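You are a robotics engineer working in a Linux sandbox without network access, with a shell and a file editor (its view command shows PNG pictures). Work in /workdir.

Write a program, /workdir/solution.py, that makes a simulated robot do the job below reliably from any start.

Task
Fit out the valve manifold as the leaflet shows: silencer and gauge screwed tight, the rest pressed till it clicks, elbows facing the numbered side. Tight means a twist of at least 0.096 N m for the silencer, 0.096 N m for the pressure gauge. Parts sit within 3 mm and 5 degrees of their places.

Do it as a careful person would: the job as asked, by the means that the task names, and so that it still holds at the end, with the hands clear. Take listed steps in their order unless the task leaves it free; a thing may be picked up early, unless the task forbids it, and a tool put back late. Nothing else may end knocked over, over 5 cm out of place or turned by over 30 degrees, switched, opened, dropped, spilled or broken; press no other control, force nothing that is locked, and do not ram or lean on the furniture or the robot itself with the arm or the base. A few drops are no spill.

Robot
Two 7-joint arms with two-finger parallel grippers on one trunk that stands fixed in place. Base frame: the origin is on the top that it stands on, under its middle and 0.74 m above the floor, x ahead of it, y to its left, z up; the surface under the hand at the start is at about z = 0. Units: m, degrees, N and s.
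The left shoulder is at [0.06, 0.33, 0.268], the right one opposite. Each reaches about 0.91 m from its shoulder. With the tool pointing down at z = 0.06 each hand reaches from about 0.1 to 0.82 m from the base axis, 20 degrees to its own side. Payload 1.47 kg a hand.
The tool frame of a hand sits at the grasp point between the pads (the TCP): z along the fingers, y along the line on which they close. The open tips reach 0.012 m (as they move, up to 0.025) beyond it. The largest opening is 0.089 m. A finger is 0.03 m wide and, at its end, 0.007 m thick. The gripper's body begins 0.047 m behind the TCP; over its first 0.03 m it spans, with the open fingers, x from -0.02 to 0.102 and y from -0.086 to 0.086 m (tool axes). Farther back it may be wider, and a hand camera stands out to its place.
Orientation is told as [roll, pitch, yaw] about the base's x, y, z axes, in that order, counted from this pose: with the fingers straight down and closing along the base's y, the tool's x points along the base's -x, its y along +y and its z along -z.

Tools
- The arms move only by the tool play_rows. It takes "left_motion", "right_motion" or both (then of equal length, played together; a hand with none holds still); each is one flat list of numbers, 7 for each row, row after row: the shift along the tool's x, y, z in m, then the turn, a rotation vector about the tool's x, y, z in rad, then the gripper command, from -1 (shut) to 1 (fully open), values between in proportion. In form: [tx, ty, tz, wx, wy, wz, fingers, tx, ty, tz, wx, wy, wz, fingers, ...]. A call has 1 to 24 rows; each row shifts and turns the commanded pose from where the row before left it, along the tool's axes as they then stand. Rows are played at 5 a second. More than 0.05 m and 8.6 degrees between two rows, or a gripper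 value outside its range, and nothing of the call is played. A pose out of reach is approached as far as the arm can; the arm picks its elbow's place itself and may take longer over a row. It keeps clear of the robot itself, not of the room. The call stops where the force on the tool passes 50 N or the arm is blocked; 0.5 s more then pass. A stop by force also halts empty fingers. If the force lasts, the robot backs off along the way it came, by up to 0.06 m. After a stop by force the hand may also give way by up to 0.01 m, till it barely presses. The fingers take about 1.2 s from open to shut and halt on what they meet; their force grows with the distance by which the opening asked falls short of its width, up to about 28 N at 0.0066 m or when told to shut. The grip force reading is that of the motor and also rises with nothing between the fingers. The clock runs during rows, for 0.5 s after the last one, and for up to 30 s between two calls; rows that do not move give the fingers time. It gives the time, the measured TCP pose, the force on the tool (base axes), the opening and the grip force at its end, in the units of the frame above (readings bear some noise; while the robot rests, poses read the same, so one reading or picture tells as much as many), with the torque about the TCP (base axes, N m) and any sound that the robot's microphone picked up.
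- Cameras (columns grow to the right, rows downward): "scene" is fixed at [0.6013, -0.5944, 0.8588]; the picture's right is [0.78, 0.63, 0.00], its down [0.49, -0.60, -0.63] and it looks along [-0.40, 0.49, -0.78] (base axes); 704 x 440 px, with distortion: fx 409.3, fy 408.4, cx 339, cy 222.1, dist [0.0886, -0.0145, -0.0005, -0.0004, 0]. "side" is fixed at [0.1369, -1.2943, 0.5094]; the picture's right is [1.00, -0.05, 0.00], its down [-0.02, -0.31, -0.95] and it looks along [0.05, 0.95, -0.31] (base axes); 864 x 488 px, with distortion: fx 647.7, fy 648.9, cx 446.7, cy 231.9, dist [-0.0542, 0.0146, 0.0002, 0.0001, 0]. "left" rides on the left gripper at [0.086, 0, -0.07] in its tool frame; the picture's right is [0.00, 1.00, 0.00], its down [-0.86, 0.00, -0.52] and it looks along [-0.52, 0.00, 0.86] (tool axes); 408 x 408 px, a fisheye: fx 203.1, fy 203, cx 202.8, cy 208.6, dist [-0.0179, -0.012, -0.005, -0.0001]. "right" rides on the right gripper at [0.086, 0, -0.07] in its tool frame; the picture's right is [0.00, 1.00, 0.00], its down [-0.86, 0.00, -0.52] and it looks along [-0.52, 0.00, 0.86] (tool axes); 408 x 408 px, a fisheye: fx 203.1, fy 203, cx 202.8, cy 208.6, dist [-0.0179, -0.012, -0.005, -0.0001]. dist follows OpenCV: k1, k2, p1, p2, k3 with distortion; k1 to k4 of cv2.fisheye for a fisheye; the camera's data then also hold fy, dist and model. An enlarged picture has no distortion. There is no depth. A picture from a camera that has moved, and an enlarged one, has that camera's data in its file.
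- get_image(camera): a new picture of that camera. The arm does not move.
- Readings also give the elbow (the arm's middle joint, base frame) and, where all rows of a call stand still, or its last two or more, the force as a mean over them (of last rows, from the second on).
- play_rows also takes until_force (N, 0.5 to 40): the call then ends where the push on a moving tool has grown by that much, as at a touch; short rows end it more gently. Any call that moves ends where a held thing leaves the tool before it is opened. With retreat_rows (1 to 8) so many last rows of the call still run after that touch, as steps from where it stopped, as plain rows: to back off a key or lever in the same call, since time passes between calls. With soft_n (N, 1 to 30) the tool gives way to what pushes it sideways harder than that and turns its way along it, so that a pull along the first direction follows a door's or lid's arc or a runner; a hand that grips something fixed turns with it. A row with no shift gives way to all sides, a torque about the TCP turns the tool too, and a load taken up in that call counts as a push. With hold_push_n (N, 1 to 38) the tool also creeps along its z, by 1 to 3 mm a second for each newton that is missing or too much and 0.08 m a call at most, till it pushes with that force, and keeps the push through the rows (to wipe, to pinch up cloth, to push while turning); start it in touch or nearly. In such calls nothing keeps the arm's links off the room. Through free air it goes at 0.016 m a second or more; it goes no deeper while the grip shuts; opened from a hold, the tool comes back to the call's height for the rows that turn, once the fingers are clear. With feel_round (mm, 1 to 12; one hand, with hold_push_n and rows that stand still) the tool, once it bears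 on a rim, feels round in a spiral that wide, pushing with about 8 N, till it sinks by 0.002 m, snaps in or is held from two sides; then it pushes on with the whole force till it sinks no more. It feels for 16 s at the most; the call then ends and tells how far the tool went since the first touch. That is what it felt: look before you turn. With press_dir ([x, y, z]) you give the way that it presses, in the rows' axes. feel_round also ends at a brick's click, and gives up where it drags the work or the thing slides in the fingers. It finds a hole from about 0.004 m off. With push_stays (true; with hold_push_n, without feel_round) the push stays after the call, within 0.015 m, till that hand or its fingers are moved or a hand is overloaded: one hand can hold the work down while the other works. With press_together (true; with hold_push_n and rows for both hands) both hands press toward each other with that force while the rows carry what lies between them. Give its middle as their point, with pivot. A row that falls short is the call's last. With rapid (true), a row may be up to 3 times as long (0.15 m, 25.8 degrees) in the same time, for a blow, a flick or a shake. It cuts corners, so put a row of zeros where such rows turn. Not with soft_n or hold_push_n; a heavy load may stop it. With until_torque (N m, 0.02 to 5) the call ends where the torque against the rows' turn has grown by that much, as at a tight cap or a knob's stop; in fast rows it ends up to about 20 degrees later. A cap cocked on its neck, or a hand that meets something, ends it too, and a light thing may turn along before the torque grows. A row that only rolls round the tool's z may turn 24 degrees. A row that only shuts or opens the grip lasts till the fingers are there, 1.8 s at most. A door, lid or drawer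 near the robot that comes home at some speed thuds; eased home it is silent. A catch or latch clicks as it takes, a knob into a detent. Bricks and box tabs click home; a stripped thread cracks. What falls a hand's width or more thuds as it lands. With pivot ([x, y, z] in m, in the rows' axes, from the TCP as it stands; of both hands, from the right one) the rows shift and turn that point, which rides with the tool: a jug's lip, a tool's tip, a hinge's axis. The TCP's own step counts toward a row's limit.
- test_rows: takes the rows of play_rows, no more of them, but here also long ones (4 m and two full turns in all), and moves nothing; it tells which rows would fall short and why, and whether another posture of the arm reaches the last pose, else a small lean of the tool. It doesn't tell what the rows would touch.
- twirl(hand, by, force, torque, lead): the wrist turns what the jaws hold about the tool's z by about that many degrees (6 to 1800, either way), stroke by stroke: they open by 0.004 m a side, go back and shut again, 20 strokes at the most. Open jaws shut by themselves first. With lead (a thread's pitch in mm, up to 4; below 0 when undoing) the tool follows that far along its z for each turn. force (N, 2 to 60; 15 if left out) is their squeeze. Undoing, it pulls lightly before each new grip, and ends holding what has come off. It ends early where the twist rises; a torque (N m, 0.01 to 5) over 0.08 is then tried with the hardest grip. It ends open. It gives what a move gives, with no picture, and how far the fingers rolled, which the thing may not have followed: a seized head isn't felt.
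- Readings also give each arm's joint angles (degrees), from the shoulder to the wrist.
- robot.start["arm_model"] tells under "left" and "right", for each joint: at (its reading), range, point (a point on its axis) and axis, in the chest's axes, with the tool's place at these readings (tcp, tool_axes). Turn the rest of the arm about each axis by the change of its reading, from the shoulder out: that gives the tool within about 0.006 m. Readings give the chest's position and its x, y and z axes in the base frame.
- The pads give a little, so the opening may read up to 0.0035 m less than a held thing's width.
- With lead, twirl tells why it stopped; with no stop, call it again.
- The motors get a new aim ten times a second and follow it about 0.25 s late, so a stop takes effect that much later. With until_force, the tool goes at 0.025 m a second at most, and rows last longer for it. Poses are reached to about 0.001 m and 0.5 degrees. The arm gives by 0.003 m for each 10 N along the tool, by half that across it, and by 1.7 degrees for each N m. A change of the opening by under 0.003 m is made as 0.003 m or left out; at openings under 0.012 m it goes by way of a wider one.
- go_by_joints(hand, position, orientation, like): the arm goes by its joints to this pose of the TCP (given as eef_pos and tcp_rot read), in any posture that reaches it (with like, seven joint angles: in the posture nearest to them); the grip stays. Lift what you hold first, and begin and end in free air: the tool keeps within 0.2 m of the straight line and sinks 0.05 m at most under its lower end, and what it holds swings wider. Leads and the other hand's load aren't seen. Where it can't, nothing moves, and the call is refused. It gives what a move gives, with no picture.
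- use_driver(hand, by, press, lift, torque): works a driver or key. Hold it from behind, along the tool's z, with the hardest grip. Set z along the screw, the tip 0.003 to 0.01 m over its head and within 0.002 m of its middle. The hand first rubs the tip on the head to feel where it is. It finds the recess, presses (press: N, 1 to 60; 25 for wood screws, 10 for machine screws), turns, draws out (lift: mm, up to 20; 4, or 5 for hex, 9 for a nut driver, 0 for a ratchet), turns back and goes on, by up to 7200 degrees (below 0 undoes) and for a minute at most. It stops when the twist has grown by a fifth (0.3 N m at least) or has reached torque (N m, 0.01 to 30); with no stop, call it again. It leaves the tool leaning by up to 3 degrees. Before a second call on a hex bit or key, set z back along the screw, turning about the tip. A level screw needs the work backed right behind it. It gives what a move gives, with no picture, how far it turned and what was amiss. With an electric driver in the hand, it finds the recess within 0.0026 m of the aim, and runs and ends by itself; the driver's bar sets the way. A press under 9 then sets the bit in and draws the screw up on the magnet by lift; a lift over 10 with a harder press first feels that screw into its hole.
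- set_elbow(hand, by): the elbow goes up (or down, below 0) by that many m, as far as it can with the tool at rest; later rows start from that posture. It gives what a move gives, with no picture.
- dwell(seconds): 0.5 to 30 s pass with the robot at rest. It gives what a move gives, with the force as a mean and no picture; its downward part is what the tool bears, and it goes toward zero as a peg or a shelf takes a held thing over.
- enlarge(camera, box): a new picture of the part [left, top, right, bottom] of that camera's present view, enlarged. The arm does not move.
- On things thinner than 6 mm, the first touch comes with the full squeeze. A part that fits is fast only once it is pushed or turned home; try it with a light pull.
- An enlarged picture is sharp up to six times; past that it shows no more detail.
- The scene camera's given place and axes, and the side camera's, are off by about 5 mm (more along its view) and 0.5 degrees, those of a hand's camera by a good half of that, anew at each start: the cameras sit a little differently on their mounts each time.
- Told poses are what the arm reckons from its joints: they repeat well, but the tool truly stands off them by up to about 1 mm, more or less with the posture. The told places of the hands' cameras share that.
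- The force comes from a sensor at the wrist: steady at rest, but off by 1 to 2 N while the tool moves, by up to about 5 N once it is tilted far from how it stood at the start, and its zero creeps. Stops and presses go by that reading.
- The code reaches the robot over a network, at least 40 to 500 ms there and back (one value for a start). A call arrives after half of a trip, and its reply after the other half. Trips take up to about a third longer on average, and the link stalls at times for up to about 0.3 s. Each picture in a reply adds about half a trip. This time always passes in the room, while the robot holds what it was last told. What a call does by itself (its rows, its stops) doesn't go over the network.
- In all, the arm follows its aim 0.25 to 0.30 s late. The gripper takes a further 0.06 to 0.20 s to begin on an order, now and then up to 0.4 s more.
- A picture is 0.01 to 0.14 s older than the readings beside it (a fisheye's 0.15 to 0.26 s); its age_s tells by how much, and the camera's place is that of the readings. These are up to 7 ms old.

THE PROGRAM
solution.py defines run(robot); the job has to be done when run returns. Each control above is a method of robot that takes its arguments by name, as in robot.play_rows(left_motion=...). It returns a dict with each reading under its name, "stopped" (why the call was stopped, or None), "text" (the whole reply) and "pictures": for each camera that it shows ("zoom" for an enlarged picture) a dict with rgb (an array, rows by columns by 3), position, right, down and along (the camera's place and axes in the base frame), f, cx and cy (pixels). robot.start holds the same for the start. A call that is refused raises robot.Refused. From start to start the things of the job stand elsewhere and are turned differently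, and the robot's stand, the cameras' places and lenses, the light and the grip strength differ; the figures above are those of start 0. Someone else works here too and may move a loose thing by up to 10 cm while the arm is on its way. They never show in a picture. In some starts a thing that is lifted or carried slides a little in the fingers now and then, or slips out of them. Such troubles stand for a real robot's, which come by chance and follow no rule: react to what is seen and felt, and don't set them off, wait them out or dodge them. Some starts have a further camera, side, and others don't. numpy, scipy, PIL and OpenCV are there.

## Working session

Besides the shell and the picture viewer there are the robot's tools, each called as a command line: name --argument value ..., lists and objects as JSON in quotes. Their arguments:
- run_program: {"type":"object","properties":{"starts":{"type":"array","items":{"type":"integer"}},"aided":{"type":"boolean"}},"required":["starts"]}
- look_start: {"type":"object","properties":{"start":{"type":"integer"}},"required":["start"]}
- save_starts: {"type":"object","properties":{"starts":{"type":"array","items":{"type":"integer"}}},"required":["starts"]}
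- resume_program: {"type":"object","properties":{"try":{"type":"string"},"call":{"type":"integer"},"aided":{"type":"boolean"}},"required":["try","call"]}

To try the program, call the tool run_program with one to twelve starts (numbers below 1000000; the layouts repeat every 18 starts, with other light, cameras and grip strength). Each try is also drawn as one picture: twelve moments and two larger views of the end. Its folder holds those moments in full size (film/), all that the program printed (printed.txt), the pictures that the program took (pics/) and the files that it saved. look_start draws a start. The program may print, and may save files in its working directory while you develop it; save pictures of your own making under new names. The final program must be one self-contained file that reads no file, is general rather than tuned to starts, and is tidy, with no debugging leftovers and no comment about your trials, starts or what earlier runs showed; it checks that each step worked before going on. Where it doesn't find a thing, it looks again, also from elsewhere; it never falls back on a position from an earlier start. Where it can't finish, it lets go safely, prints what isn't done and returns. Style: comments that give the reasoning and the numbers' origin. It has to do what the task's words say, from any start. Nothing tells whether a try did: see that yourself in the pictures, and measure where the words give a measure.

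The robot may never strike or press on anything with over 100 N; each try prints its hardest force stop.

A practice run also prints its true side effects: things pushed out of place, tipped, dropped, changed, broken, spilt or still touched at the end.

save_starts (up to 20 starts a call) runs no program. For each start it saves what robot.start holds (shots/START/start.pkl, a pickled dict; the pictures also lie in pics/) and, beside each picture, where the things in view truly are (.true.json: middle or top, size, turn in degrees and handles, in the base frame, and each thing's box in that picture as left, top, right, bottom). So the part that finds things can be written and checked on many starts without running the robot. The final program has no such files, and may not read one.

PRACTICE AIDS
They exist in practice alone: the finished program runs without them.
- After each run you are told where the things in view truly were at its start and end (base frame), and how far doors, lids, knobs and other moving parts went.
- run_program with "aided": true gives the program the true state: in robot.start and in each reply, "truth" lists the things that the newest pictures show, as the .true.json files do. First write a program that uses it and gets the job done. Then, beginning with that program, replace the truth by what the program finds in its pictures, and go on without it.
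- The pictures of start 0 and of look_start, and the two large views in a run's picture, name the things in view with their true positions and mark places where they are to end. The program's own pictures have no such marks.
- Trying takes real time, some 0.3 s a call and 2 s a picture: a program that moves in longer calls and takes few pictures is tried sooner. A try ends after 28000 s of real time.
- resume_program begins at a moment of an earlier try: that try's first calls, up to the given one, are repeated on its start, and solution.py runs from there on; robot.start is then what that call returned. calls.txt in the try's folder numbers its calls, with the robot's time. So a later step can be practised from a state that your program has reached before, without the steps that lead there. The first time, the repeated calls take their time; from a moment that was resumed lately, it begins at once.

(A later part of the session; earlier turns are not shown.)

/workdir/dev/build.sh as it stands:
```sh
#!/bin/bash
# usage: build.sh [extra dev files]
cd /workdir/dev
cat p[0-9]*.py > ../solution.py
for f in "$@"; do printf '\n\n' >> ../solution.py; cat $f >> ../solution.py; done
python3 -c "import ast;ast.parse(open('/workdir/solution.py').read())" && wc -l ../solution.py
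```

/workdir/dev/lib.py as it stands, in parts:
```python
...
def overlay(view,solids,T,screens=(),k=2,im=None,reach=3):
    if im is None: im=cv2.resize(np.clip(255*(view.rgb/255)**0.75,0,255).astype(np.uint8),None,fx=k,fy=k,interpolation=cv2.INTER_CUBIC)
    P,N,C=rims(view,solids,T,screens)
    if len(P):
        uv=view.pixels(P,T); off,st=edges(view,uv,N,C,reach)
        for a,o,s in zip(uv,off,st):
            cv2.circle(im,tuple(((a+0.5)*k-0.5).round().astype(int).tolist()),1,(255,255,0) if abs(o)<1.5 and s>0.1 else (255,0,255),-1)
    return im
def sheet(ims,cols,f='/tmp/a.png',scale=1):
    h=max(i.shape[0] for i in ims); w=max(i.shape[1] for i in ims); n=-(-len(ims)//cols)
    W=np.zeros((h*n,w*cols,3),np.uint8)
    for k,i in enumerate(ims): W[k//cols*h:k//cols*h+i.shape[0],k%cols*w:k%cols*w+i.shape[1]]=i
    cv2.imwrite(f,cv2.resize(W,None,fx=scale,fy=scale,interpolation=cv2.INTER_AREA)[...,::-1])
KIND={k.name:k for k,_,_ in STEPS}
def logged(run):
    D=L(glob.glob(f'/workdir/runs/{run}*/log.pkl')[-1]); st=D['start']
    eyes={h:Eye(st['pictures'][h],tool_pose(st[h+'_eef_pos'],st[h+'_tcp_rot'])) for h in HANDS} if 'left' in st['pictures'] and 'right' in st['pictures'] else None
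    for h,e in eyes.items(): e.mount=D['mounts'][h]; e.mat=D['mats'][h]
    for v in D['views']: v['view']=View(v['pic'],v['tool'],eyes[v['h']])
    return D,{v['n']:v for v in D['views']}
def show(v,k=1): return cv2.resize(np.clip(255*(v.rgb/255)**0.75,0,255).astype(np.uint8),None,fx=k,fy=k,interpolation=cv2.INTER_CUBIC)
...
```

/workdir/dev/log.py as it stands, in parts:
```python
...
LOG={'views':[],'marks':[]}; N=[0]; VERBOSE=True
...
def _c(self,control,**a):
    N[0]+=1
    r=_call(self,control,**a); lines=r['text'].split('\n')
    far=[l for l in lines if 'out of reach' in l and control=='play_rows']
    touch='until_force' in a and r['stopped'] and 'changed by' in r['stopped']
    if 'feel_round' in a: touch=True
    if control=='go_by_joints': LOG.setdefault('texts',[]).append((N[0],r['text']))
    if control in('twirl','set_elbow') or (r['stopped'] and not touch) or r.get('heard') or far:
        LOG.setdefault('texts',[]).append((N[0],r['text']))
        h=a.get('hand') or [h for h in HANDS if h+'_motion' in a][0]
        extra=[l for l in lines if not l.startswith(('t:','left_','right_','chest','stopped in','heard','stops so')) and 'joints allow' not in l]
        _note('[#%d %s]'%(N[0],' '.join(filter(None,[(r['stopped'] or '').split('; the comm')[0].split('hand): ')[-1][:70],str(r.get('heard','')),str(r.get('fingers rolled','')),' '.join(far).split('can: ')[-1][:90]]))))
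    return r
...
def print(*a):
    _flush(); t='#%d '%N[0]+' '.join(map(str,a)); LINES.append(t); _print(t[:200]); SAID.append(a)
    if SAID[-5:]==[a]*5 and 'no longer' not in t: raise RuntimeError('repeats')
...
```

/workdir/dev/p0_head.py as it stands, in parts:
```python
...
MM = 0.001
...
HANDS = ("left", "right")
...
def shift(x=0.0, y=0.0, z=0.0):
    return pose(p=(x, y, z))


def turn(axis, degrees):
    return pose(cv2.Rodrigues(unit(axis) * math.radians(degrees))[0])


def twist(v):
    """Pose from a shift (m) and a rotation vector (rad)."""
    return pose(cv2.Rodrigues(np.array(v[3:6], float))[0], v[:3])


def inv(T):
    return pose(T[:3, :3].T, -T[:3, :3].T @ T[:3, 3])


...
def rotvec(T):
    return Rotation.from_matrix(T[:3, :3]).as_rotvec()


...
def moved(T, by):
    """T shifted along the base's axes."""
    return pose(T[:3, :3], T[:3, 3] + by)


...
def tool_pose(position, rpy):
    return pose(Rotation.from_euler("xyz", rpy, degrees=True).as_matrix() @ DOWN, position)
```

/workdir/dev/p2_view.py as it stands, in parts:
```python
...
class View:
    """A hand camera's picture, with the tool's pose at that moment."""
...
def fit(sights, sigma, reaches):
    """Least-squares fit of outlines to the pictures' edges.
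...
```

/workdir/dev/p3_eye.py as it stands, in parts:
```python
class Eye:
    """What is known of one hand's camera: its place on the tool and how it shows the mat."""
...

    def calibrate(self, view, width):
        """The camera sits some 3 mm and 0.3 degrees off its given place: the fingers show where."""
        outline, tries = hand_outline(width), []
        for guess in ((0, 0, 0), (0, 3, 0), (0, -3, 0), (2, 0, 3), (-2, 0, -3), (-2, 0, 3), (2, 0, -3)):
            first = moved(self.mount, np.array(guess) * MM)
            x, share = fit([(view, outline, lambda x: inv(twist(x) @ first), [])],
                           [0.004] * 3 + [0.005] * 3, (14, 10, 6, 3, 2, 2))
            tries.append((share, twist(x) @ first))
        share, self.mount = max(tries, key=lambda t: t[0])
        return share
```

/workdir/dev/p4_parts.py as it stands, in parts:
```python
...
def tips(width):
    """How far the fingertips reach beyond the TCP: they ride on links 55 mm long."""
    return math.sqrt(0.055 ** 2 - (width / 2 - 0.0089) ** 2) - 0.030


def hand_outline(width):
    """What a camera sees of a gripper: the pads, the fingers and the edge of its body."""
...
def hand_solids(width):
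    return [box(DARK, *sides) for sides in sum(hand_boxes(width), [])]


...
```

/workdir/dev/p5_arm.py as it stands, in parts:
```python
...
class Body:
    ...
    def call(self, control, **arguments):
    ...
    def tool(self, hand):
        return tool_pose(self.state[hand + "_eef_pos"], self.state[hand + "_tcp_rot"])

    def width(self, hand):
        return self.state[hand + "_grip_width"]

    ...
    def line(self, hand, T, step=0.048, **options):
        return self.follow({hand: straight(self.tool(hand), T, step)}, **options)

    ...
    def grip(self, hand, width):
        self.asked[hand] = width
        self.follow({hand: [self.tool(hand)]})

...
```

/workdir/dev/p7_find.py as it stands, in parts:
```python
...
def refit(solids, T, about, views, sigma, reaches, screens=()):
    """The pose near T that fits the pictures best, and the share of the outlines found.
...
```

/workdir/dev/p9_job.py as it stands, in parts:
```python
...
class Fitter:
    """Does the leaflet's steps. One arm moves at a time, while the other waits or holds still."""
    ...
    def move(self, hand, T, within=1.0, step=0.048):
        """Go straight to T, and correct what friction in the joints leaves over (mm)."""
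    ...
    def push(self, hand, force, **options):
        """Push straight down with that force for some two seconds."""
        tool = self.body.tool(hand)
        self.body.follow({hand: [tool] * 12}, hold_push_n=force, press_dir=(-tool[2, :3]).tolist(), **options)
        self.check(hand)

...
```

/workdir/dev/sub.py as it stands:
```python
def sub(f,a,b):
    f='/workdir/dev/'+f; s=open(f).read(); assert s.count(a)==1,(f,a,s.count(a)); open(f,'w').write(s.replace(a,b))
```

```bash
cd /workdir; for s in 105 104; do echo == $s; grep -v "Not done\|cpu\|enough" runs/028_start$s/trace.txt | cut -c1-900; done
```

```text
== 105
#27 SURVEY blu0.6 red0.8 gre0.8 blu0.8 bla0.6 elb0.5 gau0.7 sil0.9 sto0.6 elb0.4 elb0.6 elb0.5 #31 look l blu 282.5,128.1,9.6 0.72 w72.1/72.0 pass 0.90 -1.6,0.3,-0.8 1d held 0.82 -2.1,-0.1,-2.7 3d #56 seat -0.8,0.6 8:4.3 18:1.9 [#62 snap] 24:-1.8 ok r t=160
#67 look r red 394.8,-140.6,9.6 0.70 w72.1/72.0 pass 0.83 -0.5,-0.6,-0.9 1d held 0.86 -1.4,-0.1,-1.8 1d #90 seat -0.5,1.0 8:5.3 10F:3.0 18:2.7 [#97 snap] 24:-0.7 ok l t=246
#102 look l blu 358.2,246.0,9.6 0.76 w72.1/72.0 pass 0.93 -1.6,-0.7,-0.9 1d held 0.76 -2.9,-0.0,-0.5 0d #131 seat -0.8,0.7 8:5.1 10F:3.8 [#137 snap] 18:-0.3 ok r t=332
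#142 look r gre 493.4,52.4,9.7 0.74 [#149 the held thing left the tool]
#149 green valve at station 5: the green valve is no longer in the right hand
#172 SURVEY gre0.8 bla0.6 bla0.3 elb0.5 elb0.2 gau0.2 gau0.7 sil0.9 sto0.7 elb0.3 elb0.6 elb0.4 #174 look r gre 502.4,47.3,9.7 0.67 w72.1/72.0 pass 0.84 -0.7,-0.5,-1.0 1d held 0.85 -3.3,-0.1,-0.9 1d #197 seat -0.4,0.8 8:6.2 10F:5.0 held 0.91 -0.2,-0.0,-0.1 0d #206 seat -0.4,0.9 8:6.1 10F:4.9 held 0.92 0.1,0.0,0.1 0d #214 seat -0.4,0.6 8:6.7 10F:4.9
#220 green valve at station 5: the green valve does not go into its place
#250 SURVEY gre0.5 bla0.5 elb0.1 gau0.6 sil0.9 elb0.6 sto0.6 elb0.5 elb0.2 elb0.5 elb0.5 #257 look l gre 388.5,-200.3,22.9 0.53 w20.1/20.0 held 0.77 0.7,-0.3,-0.9 1d #265 seat -0.3,0.8 8:5.5 10F:3.3 18:3.2 24:0.6 [#273 snap] 30:-0.9 ok l t=669
#279 look l bla 240.8,14.9,8.9 0.68 w20.1/20.0 held 0.62 -2.1,-0.2,-2.9 9d #288 seat -0.1,-0.9 8:10.8 10F:3.9 18:3.4 24:2.7 30:2.4 STANDS True 30:- 38:-
#310 blanking plate at station 4: the blanking plate is in its place but does not click
== 104
#30 SURVEY red0.9 bla0.5 gau0.7 sil0.9 elb0.7 elb0.6 elb0.7 blu0.8 blu0.8 gre0.7 sto0.6 elb0.6 #34 look l blu 289.7,445.4,10.1 0.45 w72.0/72.0 pass 0.89 -0.0,0.7,-3.7 0d held 0.81 0.2,-0.1,-1.7 0d #64 seat 0.3,1.1 8:6.0 10F:1.9 18:1.7 [#71 snap] 24:-1.3 ok r t=193
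#81 look l red 353.5,132.6,10.1 0.45 w72.3/72.0 pass 0.93 0.0,0.7,-3.9 1d held 0.82 -0.9,0.0,-1.0 0d #111 seat 0.3,0.9 8:4.8 10F:2.4 18:1.9 [#118 snap] 24:-0.7 ok r t=310
#125 look l blu 409.3,527.8,10.1 0.45 w72.0/72.0 pass 0.89 -0.3,-0.3,-2.6 1d held 0.81 -1.1,-0.1,-1.3 1d #150 seat 0.3,1.0 8:5.8 10F:4.1 18:2.4 [#155 snap] 24:-1.6 ok r t=405
#163 look l gre 120.9,555.0,10.1 0.50 w46.1/46.0 ASIDE #176 look l gre 216.1,499.9,10.1 0.43 w72.0/72.0 pass 0.89 -0.4,0.9,-2.8 0d held 0.77 -0.9,-0.1,-1.4 1d #200 seat 0.0,0.6 8:4.7 10F:2.1 18:1.0 [#207 snap] 24:-2.2 ok r t=549
#213 look r bla 193.4,317.2,9.8 0.67 w72.0/72.0 ASIDE #228 look r bla 219.1,361.2,8.8 0.67 w20.0/20.0 held 0.75 -1.8,0.0,-1.9 0d #235 seat 0.0,0.0 8:-0.2 [#238 snap] 18:-1.3 ok r t=616
#243 look r elb 252.9,-127.2,7.0 0.51 #249 look l elb 257.9,-125.9,7.1 0.47 SHOVE to 170.9,-149.1,7.1 #259 look l elb 186.4,-151.3,7.1 0.42 w29.1/28.8 ASIDE #274 look l elb 138.4,-159.2,7.1 0.42 w14.1/8.0 pass 0.55 1.1,-1.3,-3.4 3d held 0.68 1.5,-0.1,-1.1 0d #300 seat 0.3,1.0 8:1.2 18:0.9 [#306 snap] 24:-0.6 ok r t=794
#315 look l elb 154.6,56.4,7.1 0.35 w29.6/28.8 ASIDE #332 look l elb 380.3,101.2,7.1 0.38 w14.1/8.0 pass 0.65 0.9,0.2,-3.0 1d held 0.79 1.0,-0.1,-1.6 0d #361 seat 0.2,0.8 8:1.1 18:0.9 [#367 snap] 24:-0.3 ok r t=932
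#372 look r elb 465.0,-64.5,7.0 0.46 w8.0/8.0 pass 0.32 -0.2,0.4,2.4 1d held 0.24 -6.6,0.7,0.4 15d
#398 elbow in port 3: the elbow sits askew in the fingers
#427 SURVEY elb0.2 elb0.2 gau0.7 elb0.3 sil0.9 elb0.3 sto0.6 sto0.2 gau0.2 elb0.6 sto0.7 elb0.5 elb0.2 #432 look l elb 293.7,137.9,39.1 0.19 #435 look l elb 132.8,91.0,7.1 0.36 w28.8/28.8 ASIDE #452 look l elb 379.1,249.0,7.1 0.39 w14.1/8.0 pass 0.59 0.8,-0.5,-3.2 0d held 0.75 0.8,-0.1,-1.7 1d #479 seat 0.3,0.6 8:11.5 10F:1.2 18:0.8 [#486 snap] 24:-0.4 ok r t=1284
#494 look l elb 151.2,-289.9,7.1 0.40 w41.9/42.0 ASIDE #510 look l elb 138.6,-172.0,7.1 0.31 w14.1/8.0 pass 0.58 0.7,0.8,-3.1 1d held 0.67 0.6,-0.2,-2.0 1d #537 seat 0.3,1.0 8:1.7 18:1.6 24:1.4 [#544 snap] 30:0.2 ok r t=1474
#549 look r sto 309.0,-426.3,7.4 0.74 w8.0/8.0 pass 0.77 -0.9,0.5,6.3 0d held 0.73 -0.3,0.4,0.1 0d #572 seat -3.7,1.3
#575 stopper in port 4: the left hand does not get to [0.2  0.04 0.09]
#608 SURVEY sil0.9 sto0.8 sto0.6 sto0.4 gau0.6 #613 look l sto 110.9,-158.2,7.4 0.66 w14.1/14.8 ASIDE #627 look l sto 380.1,-100.9,7.4 0.76 w8.0/8.0 pass 0.73 -0.3,-0.4,-2.6 1d held 0.71 0.4,0.2,-0.1 0d #654 seat 0.2,0.6 8:0.7 18:0.5 [#658 snap] 24:-1.3 ok r t=1747
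#663 look r sil 359.7,-243.5,9.7 0.74 w19.5/18.5 pass 0.70 -0.1,0.8,7.4 2d held 0.80 0.5,0.1,0.5 1d #684 seat -3.2,0.6
#687 silencer in the right-hand hole: the left hand does not get to [ 0.25 -0.07  0.08]
#717 SURVEY sil0.8 gau0.6 gau0.1 #720 look r sil 379.3,-61.0,21.9 0.60 w16.0/16.0 held 1.00 0.4,0.0,-0.3 0d #730 seat 0.6,1.1 8:4.2 [#739 1050.0] [#740 the twist at the wrist rose to the torque asked for 27.0] ok r t=1993
#746 look l gau 327.3,20.6,19.7 0.19 w39.2/39.7 ASIDE #761 look l gau 379.9,19.3,19.8 0.28 w40.0/40.0 held 0.46 1.0,0.5,5.1 2d #771 seat 0.0,0.0
#774 gauge in the left-hand hole: the left hand does not get to [0.25 0.23 0.08]
#802 SURVEY gau0.5 gau0.2 #805 look r gau 382.2,219.7,19.7 0.55 w40.0/40.0 held 0.64 -1.5,-0.0,-0.6 2d #815 seat 0.3,0.4 8:6.1 10F:1.6 [#825 1010.0] [#826 the twist at the wrist rose to the torque asked for 41.0] ok r t=2268
#834 All parts are fitted.
```

```bash
cd /workdir/dev; cat > /tmp/q.py <<'E'
exec(open('/workdir/dev/lib.py').read())
np.set_printoptions(suppress=True,linewidth=150)
import re
ims=[]
for f in sorted(glob.glob('/workdir/runs/02[1-8]*/log.pkl')):
    run=f.split('/')[-2]
    try: D,V=logged(run)
    except Exception: continue
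    st=D['start']; out=[]
    for v in [v for v in D['views'][:10] if v['who']=='survey' and v['pic'].get('model')!='fisheye']:
        h=v['h']; e=Eye(st['pictures'][h],tool_pose(st[h+'_eef_pos'],st[h+'_tcp_rot'])); m0=e.mount; e.mat=D['mats'][h]
        w=View(v['pic'],v['tool'],e); sh=e.calibrate(w,v['w'][h]); d=e.mount@inv(m0)
        out.append('%s %.2f %s %s'%(h[0],sh,((e.mount-m0)[:3,3]*1000).round(1),np.degrees(rotvec(d)).round(2)))
        if run=='028_start104': ims.append(overlay(w,hand_outline(v['w'][h]),inv(e.mount),k=2))
    print(run,' | '.join(out))
sheet(ims,2,scale=0.85)
E
python3 /tmp/q.py
```

```text
021_start72 l 0.53 [-1.4  0.4  6.1] [-0.08  0.01  0.07] | r 0.68 [ 1.1 -0.6  0.6] [-0.06  0.03  0.05]
024_start83 l 0.61 [-2.3  0.7 -0.1] [ 0.06  0.11 -0.07] | r 0.64 [ 3.2 -0.3 -0.5] [-0.02 -0.01  0.02]
024_start86 l 0.60 [-4.  -1.5 -0.5] [-0.01 -0.05  0.01] | r 0.66 [0.1 1.5 0.3] [ 0.05  0.1  -0.08]
024_start87 l 0.67 [-2.5 -0.3  0.2] [ 0.18  0.01 -0.13] | r 0.70 [ 2.9 -2.7  0.1] [0.06 0.04 0.02]
024_start89 l 0.61 [0.1 1.  2.1] [ 0.07  0.01 -0.08] | r 0.67 [ 0.9 -0.5 -4.3] [-0.05 -0.07  0.03]
025_start48 l 0.60 [ 1.3 -2.1  0.9] [ 0.07 -0.    0.02] | r 0.68 [0.5 0.9 1.4] [ 0.16 -0.   -0.12]
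025_start86 l 0.60 [-4.  -1.6 -0.5] [-0.01 -0.05  0.  ] | r 0.66 [0.1 1.5 0.3] [ 0.05  0.1  -0.08]
025_start87 l 0.67 [-2.5 -0.3  0.1] [ 0.18  0.01 -0.14] | r 0.71 [ 2.8 -2.7  0.1] [0.06 0.04 0.02]
025_start89 l 0.61 [0.1 1.  2.1] [ 0.08  0.02 -0.08] | r 0.66 [ 0.9 -0.5 -4.2] [-0.07 -0.08  0.04]
026_start46 l 0.59 [ 2.4 -2.2 -2.4] [-0.08  0.02  0.1 ] | r 0.65 [ 2.8 -0.9  1.6] [0.   0.11 0.02]
026_start47 l 0.61 [ 2.2  2.6 -5.3] [ 0.09 -0.05 -0.11] | r 0.65 [ 2.1  2.3 -3.9] [-0.26 -0.08  0.08]
026_start86 l 0.60 [-4.  -1.5 -0.5] [-0.01 -0.05  0.01] | r 0.66 [0.1 1.5 0.3] [ 0.05  0.09 -0.07]
026_start87 l 0.67 [-2.5 -0.3  0.2] [ 0.19  0.   -0.14] | r 0.69 [ 2.9 -2.7  0.1] [0.04 0.01 0.03]
028_start102 l 0.55 [-7.1  1.8  7.7] [-0.05 -0.02  0.02] | r 0.67 [-1.  -1.4 -1.3] [ 0.04 -0.09 -0.01]
028_start104 l 0.29 [-3.   4.3  3. ] [ 0.    0.03 -0.03] | r 0.65 [-4.2  1.6  1.9] [ 0.01  0.04 -0.08]
028_start105 l 0.61 [0.1 0.  2.5] [-0.1   0.04 -0.03] | r 0.66 [-0.5 -1.5 -0.2] [0.07 0.03 0.03]
028_start107 l 0.61 [ 5.3  0.5 -5.5] [ 0.03  0.03 -0.  ] | r 0.69 [-0.4  1.8  0.7] [-0.08  0.05 -0.  ]
```

View /tmp/a.png

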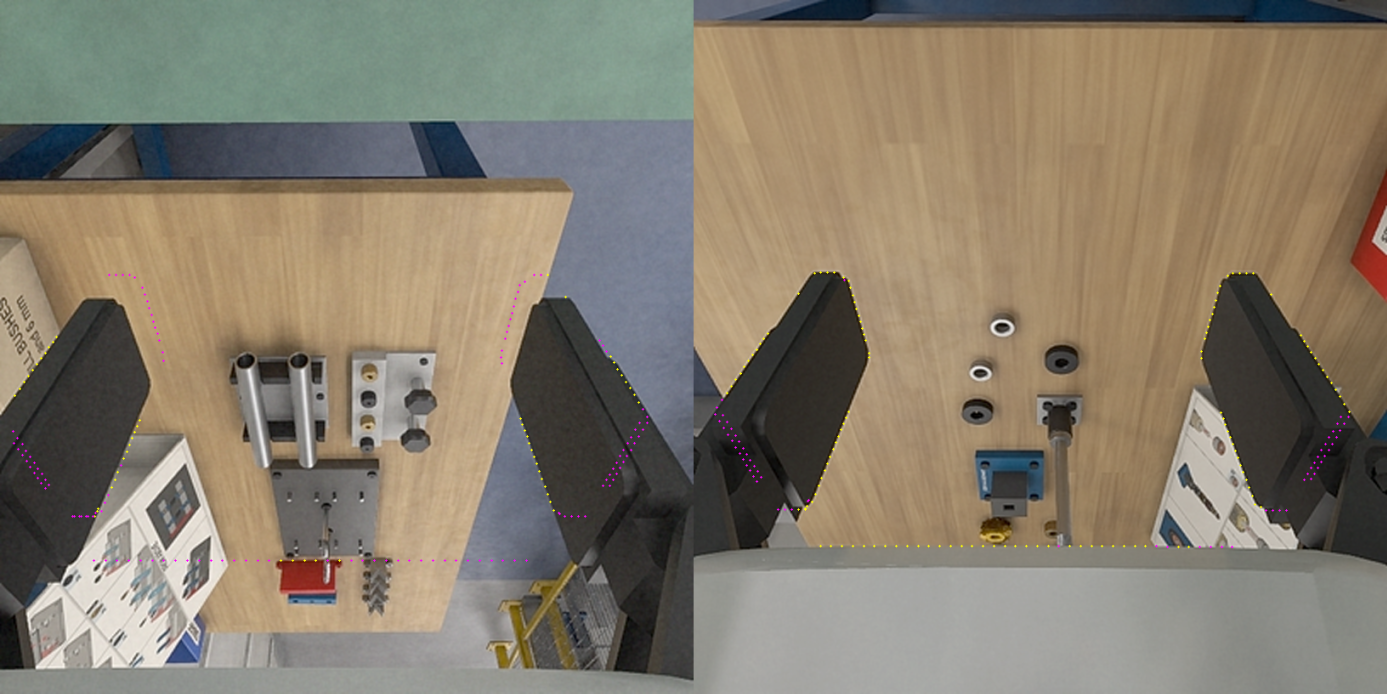

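```bash
cd /workdir/dev; python3 - <<'E'
from sub import sub
s=open('p3_eye.py').read()
a=s.index('    def calibrate')
s=s[:a]+'''    def calibrate(self, view, width):
        """The camera sits some 3 mm off its given place along each axis: the fingers show where.

        A true fit finds over half of their outlines and a false one under a third.
        """
        outline, tries = hand_outline(width), []
        for guess in sorted(itertools.product((0, -5, 5, -10, 10), repeat=3), key=np.linalg.norm):
            first = moved(self.mount, np.array(guess) * MM)
            x, share = fit([(view, outline, lambda x: inv(twist(x) @ first), [])],
                           [0.006] * 3 + [0.005] * 3, (14, 10, 6, 3, 2, 2))
            tries.append((share, twist(x) @ first))
            if share > 0.52 and len(tries) >= 7:
                break
        share, self.mount = max(tries, key=lambda t: t[0])
        return share


'''
open('p3_eye.py','w').write(s)
E
sed -i 's/e.calibrate(w,v\[.w.\]\[h\]); d=/e.calibrate(w,v["w"][h]); d=/' /tmp/q.py; time python3 /tmp/q.py; cat > /tmp/q2.py <<'E'
exec(open('/workdir/dev/lib.py').read())
D,V=logged('028_start105')
print([(v['n'],v['who']) for v in D['views'][-12:]])
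for n,t in D['texts']:
    if n>285: print(n,t[:600])
ims=[show(V[n]['view']) for n in [v['n'] for v in D['views'] if v['who'] in('aim','stands')][-6:]]
sheet(ims,3,'/tmp/b.png')
E
python3 /tmp/q2.py; sed -n 288,312p ../runs/028_start105/calls.txt | tr '\n' ';'
```

```text
021_start72 l 0.53 [-1.4  0.4  6. ] [-0.08  0.02  0.06] | r 0.68 [ 1.1 -0.6  0.6] [-0.06  0.03  0.05]
024_start83 l 0.61 [-2.3  0.7 -0.1] [ 0.06  0.11 -0.07] | r 0.65 [ 3.2 -0.3 -0.5] [-0.01 -0.01  0.  ]
024_start86 l 0.60 [-4.  -1.5 -0.5] [-0.01 -0.06  0.01] | r 0.66 [0.1 1.4 0.3] [ 0.04  0.1  -0.08]
024_start87 l 0.67 [-2.5 -0.3  0.2] [ 0.18  0.01 -0.14] | r 0.70 [ 2.9 -2.7  0.1] [0.06 0.03 0.02]
024_start89 l 0.61 [0.1 1.  2.1] [ 0.07  0.01 -0.07] | r 0.67 [ 0.9 -0.5 -4.3] [-0.06 -0.08  0.02]
025_start48 l 0.59 [ 1.3 -2.1  0.9] [ 0.07 -0.01  0.03] | r 0.67 [0.5 0.9 1.4] [ 0.16  0.01 -0.12]
025_start86 l 0.60 [-4.  -1.5 -0.5] [-0.   -0.05  0.01] | r 0.65 [0.1 1.5 0.3] [ 0.05  0.09 -0.08]
025_start87 l 0.66 [-2.5 -0.3  0.2] [ 0.18  0.01 -0.14] | r 0.71 [ 2.9 -2.7  0.1] [0.06 0.04 0.02]
025_start89 l 0.61 [0.1 1.  2.1] [ 0.08  0.01 -0.08] | r 0.66 [ 0.9 -0.5 -4.2] [-0.07 -0.08  0.04]
026_start46 l 0.59 [ 2.4 -2.2 -2.4] [-0.09  0.03  0.1 ] | r 0.64 [ 2.8 -0.9  1.6] [0.   0.11 0.02]
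026_start47 l 0.61 [ 2.3  2.6 -5.3] [ 0.09 -0.04 -0.11] | r 0.65 [ 2.1  2.3 -3.9] [-0.26 -0.08  0.08]
026_start86 l 0.61 [-4.  -1.5 -0.5] [-0.01 -0.05  0.01] | r 0.66 [0.1 1.5 0.3] [ 0.05  0.09 -0.08]
026_start87 l 0.67 [-2.5 -0.3  0.2] [ 0.19  0.   -0.14] | r 0.69 [ 2.9 -2.7  0.1] [0.04 0.02 0.02]
028_start102 l 0.55 [-7.1  1.8  7.8] [-0.03 -0.02  0.02] | r 0.67 [-1.  -1.4 -1.4] [ 0.04 -0.08 -0.01]
028_start104 l 0.60 [-3.7  4.5 11.3] [-0.06  0.    0.02] | r 0.66 [-4.2  1.6  2. ] [ 0.01  0.03 -0.07]
028_start105 l 0.61 [0.1 0.  2.5] [-0.1   0.04 -0.03] | r 0.66 [-0.5 -1.5 -0.2] [0.07 0.03 0.03]
028_start107 l 0.61 [ 5.4  0.5 -5.5] [ 0.03  0.03 -0.01] | r 0.69 [-0.5  1.8  0.7] [-0.08  0.05 -0.02]
[(237, 'survey'), (239, 'survey'), (244, 'survey'), (246, 'survey'), (248, 'survey'), (250, 'survey'), (255, 'look'), (257, 'look'), (265, 'aim'), (279, 'look'), (288, 'aim'), (297, 'stands')]
315 t: 755.8
left_eef_pos: [0.3353, 0.7345, 0.2996]
left_tcp_rot: [0.0, -0.1, 90.2]
left_contact_force: [-0.1, 0.2, -0.1]
left_torque: [-0.02, 0.0, -0.01]
left_grip_width: 0.0887
left_grasp_force: 0.1
left_joint angles: [-32.2, 2.0, -24.0, 103.0, 0.9, 75.1, -146.2]
left_elbow: [0.0981, 0.3791, 0.559]
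right_eef_pos: [0.334, -0.7353, 0.3002]
right_tcp_rot: [0.0, -0.1, -90.0]
right_contact_force: [-0.6, 0.2, -0.4]
right_torque: [-0.02, -0.1, 0.0]
right_grip_width: 0.0887
right_grasp_force: 0.1
right_joint angles: [-162.8, -7.1, 103.1, 102.9, 7.1, 75.5, -151.4]
right_elbow: [0.1211, -0.3651, 0.5568]
c
316 t: 759.6
left_eef_pos: [0.3351, 0.7347, 0.2997]
left_tcp_rot: [0.0, -0.1, 90.2]
left_contact_force: [-0.2, 0.2, 0.0]
left_torque: [-0.02, 0.0, -0.01]
left_grip_width: 0.0887
left_grasp_force: 0.0
left_joint angles: [-32.2, 2.0, -24.0, 103.0, 0.9, 75.1, -146.2]
left_elbow: [0.0981, 0.3791, 0.559]
right_eef_pos: [0.3353, -0.7345, 0.3001]
right_tcp_rot: [0.2, 0.1, -89.9]
right_contact_force: [-0.5, 0.2, -0.3]
right_torque: [-0.03, -0.08, 0.0]
right_grip_width: 0.0887
right_grasp_force: 0.0
right_joint angles: [-56.6, 1.9, 0.7, 102.9, 0.2, 75.2, -146.0]
right_elbow: [0.0951, -0.381, 0.559]
chest p
288 695.6 s enlarge;289 697.1 s play_rows;290 698.0 s play_rows;291 698.9 s play_rows;292 702.0 s play_rows;293 706.8 s play_rows;294 709.9 s play_rows;295 713.0 s play_rows;296 716.1 s play_rows;297 716.3 s enlarge;298 718.5 s play_rows;299 719.8 s play_rows;300 720.7 s play_rows;301 722.2 s play_rows;302 726.6 s play_rows;303 729.7 s play_rows;304 730.8 s play_rows;305 731.7 s play_rows;306 732.6 s play_rows;307 737.2 s play_rows;308 740.4 s play_rows;309 741.5 s play_rows;310 742.4 s play_rows;311 744.0 s play_rows;312 745.1 s play_rows;
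real	0m18.886s
user	0m17.042s
sys	0m2.024s
```

View /tmp/b.png

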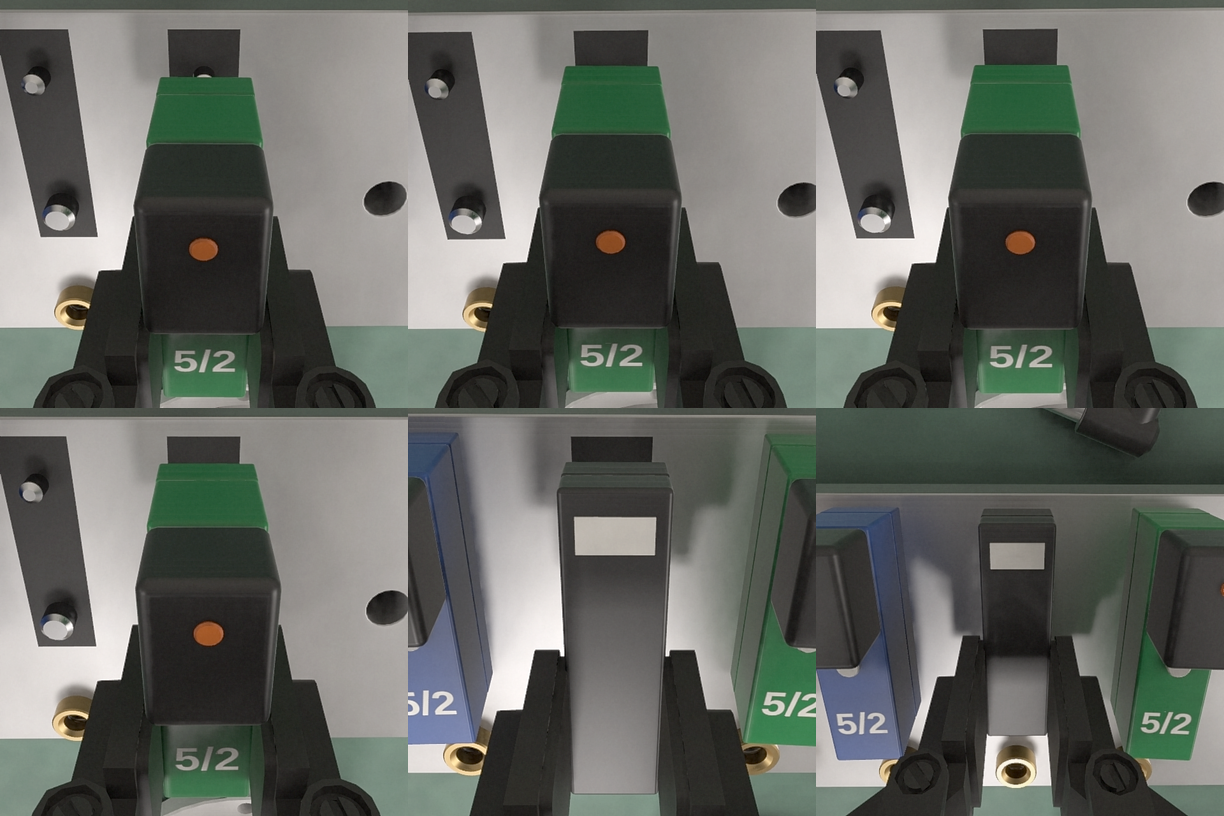

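```bash
cd /workdir/dev; python3 - <<'E'
from sub import sub
sub('log.py',"    far=[l for","    LOG.setdefault('all',[]).append((N[0],control,{k:v for k,v in a.items() if 'motion' not in k},r['text']))\n    far=[l for")
E
cat > e13.py <<'E'
import pickle
def run(robot):
    np.set_printoptions(suppress=True,linewidth=200)
    D=pickle.load(open('/workdir/runs/028_start105/log.pkl','rb'))
    class P:
        def __init__(s): s.start=D['start']
        def __getattr__(s,k): return getattr(robot,k)
    F=Fitter(P()); b=F.body; b.state.update(robot.start); h='left'; b.asked={k:b.width(k) for k in HANDS}
    print(b.state['left_eef_pos'],b.state['left_tcp_rot'])
    b.grip(h,0)
    def at(x,y,z): return tool_pose((x,y,z+tips(0)),(0,0,180))
    def z(): return round((b.tool(h)[2,3]-tips(0))*1000,1)
    def probe(x,y=-0.265,top=0.056):
        F.move(h,at(x,y,top+0.004),within=0.5); b.line(h,at(x,y,top-0.02),step=0.001,until_force=2); b.call('dwell',seconds=0.5); r=(z(),b.state['left_contact_force'][2]); F.move(h,at(x,y,top+0.004),within=2); return r
    F.move(h,at(0.27,-0.265,0.1))
    print('probe',[probe(x) for x in (0.225,0.27,0.315)])
    for x in (0.27,0.292,0.248):
        probe(x); b.line(h,at(x,-0.265,0.04),step=0.002,until_force=3)
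        for f in (10,24,30,38):
            b.heard=''; F.push(h,f); print(x,f,z(),b.state['left_contact_force'],b.heard)
        F.move(h,at(x,-0.265,0.06),within=2)
    print('probe',[probe(x) for x in (0.225,0.27,0.315)])
    F.move(h,at(0.27,-0.265,0.12))
E
./build.sh e13.py
```

```text
1677 ../solution.py
```

resume_program --try "028_start105" --call 299

```text
start 105: the program crashed; ended at 774 s after 34 calls; force stops 0; side effects: none; picture: runs/029_start105/film.png
truly, at the start (base frame, m): solenoid valve middle [0.358, 0.247, 0.01], turned 33.0 degrees; solenoid valve middle [0.396, -0.139, 0.01], turned -18.0 degrees; solenoid valve middle [0.283, 0.128, 0.01], turned -68.0 degrees; blanking plate middle [0.24, 0.015, 0.009], turned 89.0 degrees; solenoid valve middle [0.495, 0.053, 0.01], turned -67.0 degrees; elbow fitting middle [0.306, -0.726, 0.007], turned 67.0 degrees; elbow fitting middle [0.339, -0.295, 0.007], turned 159.0 degrees; elbow fitting middle [0.054, -0.507, 0.007], turned -175.0 degrees; elbow fitting middle [0.191, -0.42, 0.014], turned 166.0 degrees; port stopper middle [0.146, -0.593, 0.007], turned -109.0 degrees; pressure gauge middle [0.368, -0.471, 0.016], turned 178.0 degrees; silencer middle [0.374, -0.408, 0.008], turned -165.0 degrees; leaflet middle [0.607, -0.313, 0.133], turned -98.0 degrees
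truly, at the end (base frame, m): solenoid valve middle [0.27, -0.22, 0.055], turned -90.0 degrees; solenoid valve middle [0.27, -0.174, 0.056], turned -89.0 degrees; solenoid valve middle [0.27, -0.13, 0.055], turned -90.0 degrees; blanking plate middle [0.27, -0.265, 0.041], turned -90.0 degrees; solenoid valve middle [0.27, -0.309, 0.056], turned -90.0 degrees; elbow fitting middle [0.306, -0.726, 0.007], turned 67.0 degrees; elbow fitting middle [0.339, -0.295, 0.007], turned 159.0 degrees; elbow fitting middle [0.054, -0.507, 0.007], turned -175.0 degrees; elbow fitting middle [0.191, -0.42, 0.014], turned 166.0 degrees; port stopper middle [0.146, -0.593, 0.007], turned -109.0 degrees; pressure gauge middle [0.368, -0.471, 0.016], turned 178.0 degrees; silencer middle [0.374, -0.408, 0.008], turned -165.0 degrees; leaflet middle [0.607, -0.313, 0.133], turned -98.0 degrees; supply carton middle [0.675, -0.73, 0.05], turned -94.0 degrees
[0.2395, -0.2641, 0.1084] [0.8, 9.8, -179.8]
probe [(np.float64(50.7), 0.4), (np.float64(51.5), 0.3), (np.float64(50.6), 0.4)]
0.27 10 51.5 [-1.0, 3.8, 9.2] 
0.27 24 50.3 [-3.2, 12.0, 22.5] snap
0.27 30 50.3 [-4.6, 17.3, 30.8] 
0.27 38 50.3 [-6.0, 22.8, 39.0] 
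Traceback (most recent call last):
  File "solution.py", line 1675, in run
    F.move(h,at(x,-0.265,0.06),within=2)
    ~~~~~~^^^^^^^^^^^^^^^^^^^^^^^^^^^^^^
  File "solution.py", line 1296, in move
    raise Trouble(f"the {hand} hand does not get to {T[:3, 3].round(2)}")
<run_path>.Trouble: the left hand does not get to [ 0.27 -0.26  0.08]
```

```bash
cd /workdir/dev; python3 - <<'E'
s=open('e13.py').read()
a=s.index("    print('probe'")
s=s[:a]+'''    def say(t): print(t,(np.array(b.state['left_eef_pos'])*1000).round(1),b.state['left_tcp_rot'],b.state['left_contact_force'],b.heard,b.state['stopped'],b.state['t'],[l for l in b.state['text'].split('\\n') if not l.startswith(('t:','left_','right_','chest','stops'))])
    x=0.27
    for opt in ({},{'soft_n':3}):
        F.move(h,at(x,-0.265,0.058),within=0.5); b.line(h,at(x,-0.265,0.04),step=0.002,until_force=3); say('touch')
        for f in (10,18,30):
            b.heard=''; F.push(h,f,**opt); say('push %d'%f)
        b.call('dwell',seconds=1); say('dwell')
        for k in range(4): b.line(h,at(x,-0.265,0.06)); say('up')
    F.move(h,at(0.27,-0.265,0.12))
'''
open('e14.py','w').write(s)
E
./build.sh e14.py
```

```text
1678 ../solution.py
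```

resume_program --try "028_start105" --call 299

```text
start 105: the program ran to its end; ended at 764 s after 29 calls; force stops 0; side effects: none; picture: runs/030_start105/film.png
truly, at the start (base frame, m): solenoid valve middle [0.358, 0.247, 0.01], turned 33.0 degrees; solenoid valve middle [0.396, -0.139, 0.01], turned -18.0 degrees; solenoid valve middle [0.283, 0.128, 0.01], turned -68.0 degrees; blanking plate middle [0.24, 0.015, 0.009], turned 89.0 degrees; solenoid valve middle [0.495, 0.053, 0.01], turned -67.0 degrees; elbow fitting middle [0.306, -0.726, 0.007], turned 67.0 degrees; elbow fitting middle [0.339, -0.295, 0.007], turned 159.0 degrees; elbow fitting middle [0.054, -0.507, 0.007], turned -175.0 degrees; elbow fitting middle [0.191, -0.42, 0.014], turned 166.0 degrees; port stopper middle [0.146, -0.593, 0.007], turned -109.0 degrees; pressure gauge middle [0.368, -0.471, 0.016], turned 178.0 degrees; silencer middle [0.374, -0.408, 0.008], turned -165.0 degrees; leaflet middle [0.607, -0.313, 0.133], turned -98.0 degrees
truly, at the end (base frame, m): solenoid valve middle [0.27, -0.22, 0.055], turned -90.0 degrees; solenoid valve middle [0.27, -0.174, 0.056], turned -89.0 degrees; solenoid valve middle [0.27, -0.13, 0.055], turned -90.0 degrees; blanking plate middle [0.27, -0.265, 0.041], turned -90.0 degrees; solenoid valve middle [0.27, -0.309, 0.056], turned -90.0 degrees; elbow fitting middle [0.306, -0.726, 0.007], turned 67.0 degrees; elbow fitting middle [0.339, -0.295, 0.007], turned 159.0 degrees; elbow fitting middle [0.054, -0.507, 0.007], turned -175.0 degrees; elbow fitting middle [0.191, -0.42, 0.014], turned 166.0 degrees; port stopper middle [0.146, -0.593, 0.007], turned -109.0 degrees; pressure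 gauge middle [0.368, -0.471, 0.016], turned 178.0 degrees; silencer middle [0.374, -0.408, 0.008], turned -165.0 degrees; leaflet middle [0.607, -0.313, 0.133], turned -98.0 degrees; supply carton middle [0.675, -0.73, 0.05], turned -94.0 degrees
] [0.0, 0.1, -179.8] [-2.5, 10.2, 18.4] snap None 735.2 ["left joints allow a turn about the tool's z of: [280.0, -130.0]", 'heard: snap']
push 30 [ 269.5 -265.5   74.6] [0.1, 0.1, -179.9] [-4.2, 16.3, 29.8]  None 738.3 ["left joints allow a turn about the tool's z of: [280.0, -130.0]"]
dwell [ 269.5 -265.5   74.6] [0.1, 0.1, -180.0] [-3.9, 16.1, 29.4]  None 739.9 []
up [ 269.5 -265.2   74.7] [0.2, 0.1, -179.9] [-2.8, 6.4, 13.8]  None 740.8 ["left joints allow a turn about the tool's z of: [280.0, -130.0]"]
up [ 270.6 -264.    75.4] [-0.3, 0.0, -179.9] [-0.1, -0.1, 0.0]  None 741.9 ["left joints allow a turn about the tool's z of: [270.0, -120.0]"]
up [ 269.1 -264.6   84.4] [0.1, 0.0, -179.9] [0.0, 0.4, -0.3]  None 742.8 ["left joints allow a turn about the tool's z of: [270.0, -120.0]"]
up [ 271.3 -265.2   84.7] [0.2, 0.0, -179.9] [0.1, 0.2, 0.2]  None 743.7 ["left joints allow a turn about the tool's z of: [270.0, -120.0]"]
touch [ 270.8 -264.5   74.7] [-0.3, 0.0, -179.9] [-0.1, 0.1, 0.3]  stopped in row 6 (left hand): the force on the tool changed by as much as was asked; the commanded pose now lies on the row's line, as far along as the tool got 748.2 ["left joints allow a turn about the tool's z of: [270.0, -120.0]", "stopped in row 6 (left hand): the force on the tool changed by as much as was asked; the commanded pose now lies on the row's line, as far along as the tool got"]
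push 10 [ 270.6 -264.7   74.7] [0.1, 0.1, -179.9] [0.3, 2.3, 9.7]  None 751.4 ["left joints allow a turn about the tool's z of: [270.0, -130.0]"]
push 18 [ 270.7 -264.5   74.7] [0.5, -0.1, 179.9] [-0.2, 0.7, 16.8]  None 754.5 ["left joints allow a turn about the tool's z of: [280.0, -130.0]"]
push 30 [ 270.7 -264.5   74.6] [0.7, 0.0, -180.0] [0.4, 1.3, 28.9]  None 757.6 ["left joints allow a turn about the tool's z of: [280.0, -130.0]"]
dwell [ 270.7 -264.5   74.6] [0.7, 0.0, -180.0] [0.3, 1.1, 28.6]  None 759.2 []
up [ 270.3 -263.7   74.6] [0.1, 0.1, -180.0] [2.4, -7.5, 13.4]  None 760.1 ["left joints allow a turn about the tool's z of: [280.0, -130.0]"]
up [ 268.8 -259.9   75. ] [-0.9, -0.4, -179.9] [1.0, -1.7, 5.0]  None 761.0 ["left joints allow a turn about the tool's z of: [270.0, -120.0]"]
up [ 269.1 -262.9   79.7] [-0.6, -0.4, 179.6] [0.2, -0.2, -0.2]  None 761.9 ["left joints allow a turn about the tool's z of: [270.0, -120.0]"]
up [ 269.7 -265.3   84.1] [-0.2, 0.2, -179.8] [0.2, 0.2, 0.1]  None 762.8 ["left joints allow a turn about the tool's z of: [280.0, -120.0]"]
```

```bash
cd /workdir/dev; cat ../runs/02*/trace.txt | grep -o "look . [a-z]* \|held [0-9.]* [-0-9.,]* [0-9]*d" | awk '/look/{k=$3} /held/{a=$4; sub("d","",a); print k,$2,$3,a}' | sort -k4 -n -r | head -14 | tr '\n' ';'; echo; cat ../runs/02*/trace.txt | grep -o "look . [a-z]* \|held [0-9.]* [-0-9.,]* [0-9]*d" | awk '/look/{k=$3} /held/{a=$4; sub("d","",a); if(k=="bla") print k,$2,$3,a}' | tr '\n' ';'
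cat > /tmp/q.py <<'E'
exec(open('/workdir/dev/lib.py').read())
np.set_printoptions(suppress=True,linewidth=150)
D,V=logged('028_start105'); v=V[288]; w=v['view']; tool=v['tool']; name,lp=v['load']['left']; k=KIND[name]
fingers=(hand_solids(v['w']['left'])[:6],tool); pinch=tool@shift(z=0.015); ims=[]
for swing in (0,8,-8,16,-16):
    st=pinch@turn(Y,swing)@inv(pinch)@tool@lp
    f,sh=refit(k.solids,st,pinch,[w],(2,0.5,1,0.5,1.5,0.5),(16,10,6,3,2),[fingers])
    d=inv(tool@lp)@f; print(swing,round(sh,2),(d[:3,3]*1000).round(1),np.degrees(rotvec(d)).round(1))
    ims.append(overlay(w,k.solids,inv(w.camera)@f,[(fingers[0],inv(w.camera)@tool)],k=2)[60:816,250:570])
sheet(ims[:3],3)
E
python3 /tmp/q.py
```

```text
elb 0.24 -6.6,0.7,0.4 15;bla 0.62 -2.1,-0.2,-2.9 9;blu 0.82 -2.1,-0.1,-2.7 3;gre 0.79 -1.4,0.1,-1.3 2;gre 0.77 -1.0,-0.0,-0.6 2;gau 0.68 -2.6,-0.2,-0.7 2;gau 0.64 -1.5,-0.0,-0.6 2;gau 0.64 -1.3,-0.1,-1.1 2;gau 0.63 -2.1,-0.0,-1.0 2;gau 0.58 -1.5,-0.1,-1.5 2;gau 0.49 -1.9,-0.1,-1.2 2;gau 0.46 1.0,0.5,5.1 2;blu 0.91 -2.0,-0.0,-2.4 2;sto 0.78 -1.4,-0.1,0.0 1;
bla 0.78 -1.7,0.1,-1.0 0;bla 0.80 -0.9,0.0,-1.5 0;bla 0.75 -1.3,-0.1,-0.9 0;bla 0.79 -1.4,-0.1,-1.8 1;bla 0.72 0.1,-0.1,-0.7 0;bla 0.75 -1.8,0.0,-1.9 0;bla 0.62 -2.1,-0.2,-2.9 9;bla 0.76 -0.8,0.0,-1.2 1;0 0.43 [-3.4 -0.3 -4. ] [ 0.  -3.  -0.1]
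8 0.3 [-0.1 -0.7 -0.6] [ 0.1 -5.5 -0.4]
-8 0.72 [-2.1 -0.2 -2.9] [-0.   8.7 -0.1]
16 0.3 [ 3.7 -1.2  3.4] [ 0.1 -8.1 -0.7]
-16 0.59 [-6.4  0.  -3.1] [ 0.  18.1  0.2]
```

View /tmp/a.png

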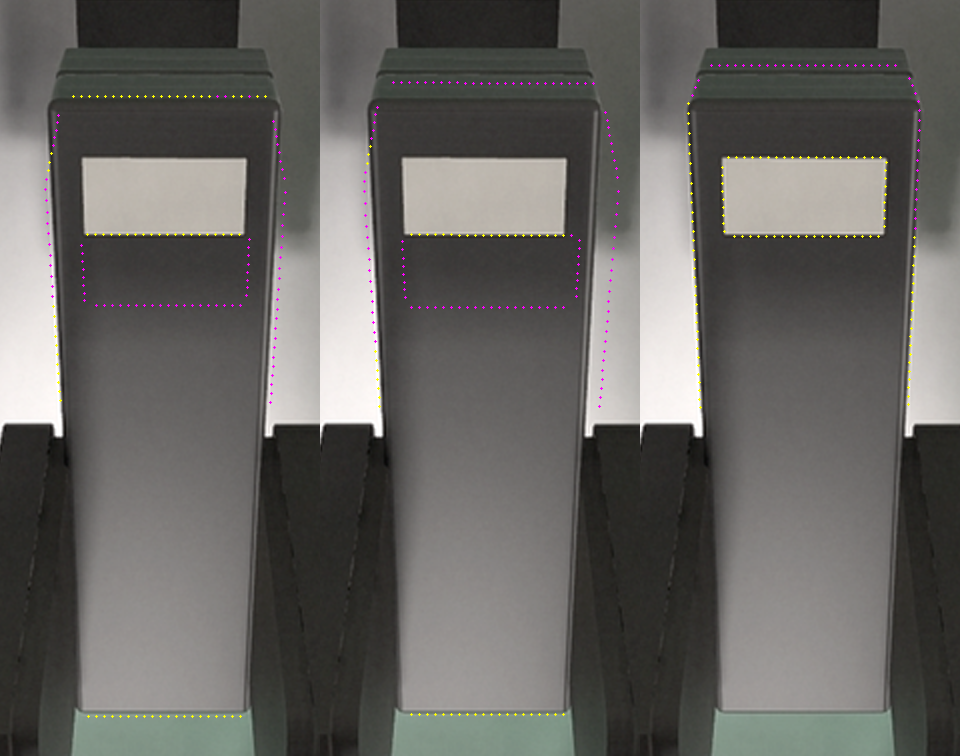

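```bash
cd /workdir/dev; cat > /tmp/q.py <<'E'
exec(open('/workdir/dev/lib.py').read())
np.set_printoptions(suppress=True,linewidth=150)
D,V=logged('028_start105'); v=V[288]; w=v['view']; tool=v['tool']; name,lp=v['load']['left']; k=KIND[name]
fingers=(hand_solids(v['w']['left'])[:6],tool); pinch=tool@shift(z=0.015); res=[]
for swing,dx,dz in itertools.product((0,5,-5,10,-10,-15),(0,4,-4,8),(0,4,8)):
    st=pinch@shift(dx*MM,0,dz*MM)@turn(Y,swing)@inv(pinch)@tool@lp
    f,sh=refit(k.solids,st,pinch,[w],(2,0.5,2,0.5,2,0.5),(16,10,6,3,2),[fingers])
    d=inv(pinch)@f@inv(tool@lp)@pinch; res.append((sh,(swing,dx,dz),(d[:3,3]*1000).round(1),np.degrees(rotvec(d)).round(1),f))
res.sort(key=lambda r:-r[0])
for r in res[:14]: print(round(r[0],2),*r[1:4])
sheet([overlay(w,k.solids,inv(w.camera)@r[4],[(fingers[0],inv(w.camera)@tool)],k=2)[60:816,250:570] for r in res[:3]],3)
E
python3 /tmp/q.py
```

```text
0.75 (5, 4, 0) [0.9 0.1 3.5] [-0.  -3.8  0.3]
0.74 (5, 0, 8) [0.7 0.1 3.8] [-0.  -4.   0.2]
0.74 (0, 0, 4) [0.7 0.1 3.8] [-0.  -4.1  0.2]
0.74 (0, 4, 0) [0.8 0.1 3.7] [ 0.  -4.   0.2]
0.74 (0, 4, 4) [0.7 0.1 3.8] [-0.  -4.1  0.2]
0.74 (0, 0, 8) [0.6 0.1 3.9] [-0.  -4.1  0.2]
0.74 (-5, 4, 0) [0.7 0.1 3.7] [ 0.  -4.1  0.2]
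0.73 (-10, 4, 0) [0.7 0.1 3.8] [ 0.  -4.2  0.2]
0.73 (-5, 0, 4) [0.6 0.1 3.9] [-0.  -4.2  0.2]
0.73 (-5, 0, 0) [0.4 0.2 2.8] [-0.  -5.9  0.1]
0.72 (-5, -4, 8) [0.5 0.2 4. ] [-0.  -4.4  0.1]
0.72 (-5, 0, 8) [0.6 0.2 3.9] [-0.  -4.3  0.1]
0.72 (-10, -4, 8) [0.4 0.2 4.2] [ 0.  -4.6  0.1]
0.71 (-15, 0, 8) [0.3 0.2 4.2] [ 0.  -4.7  0.1]
```

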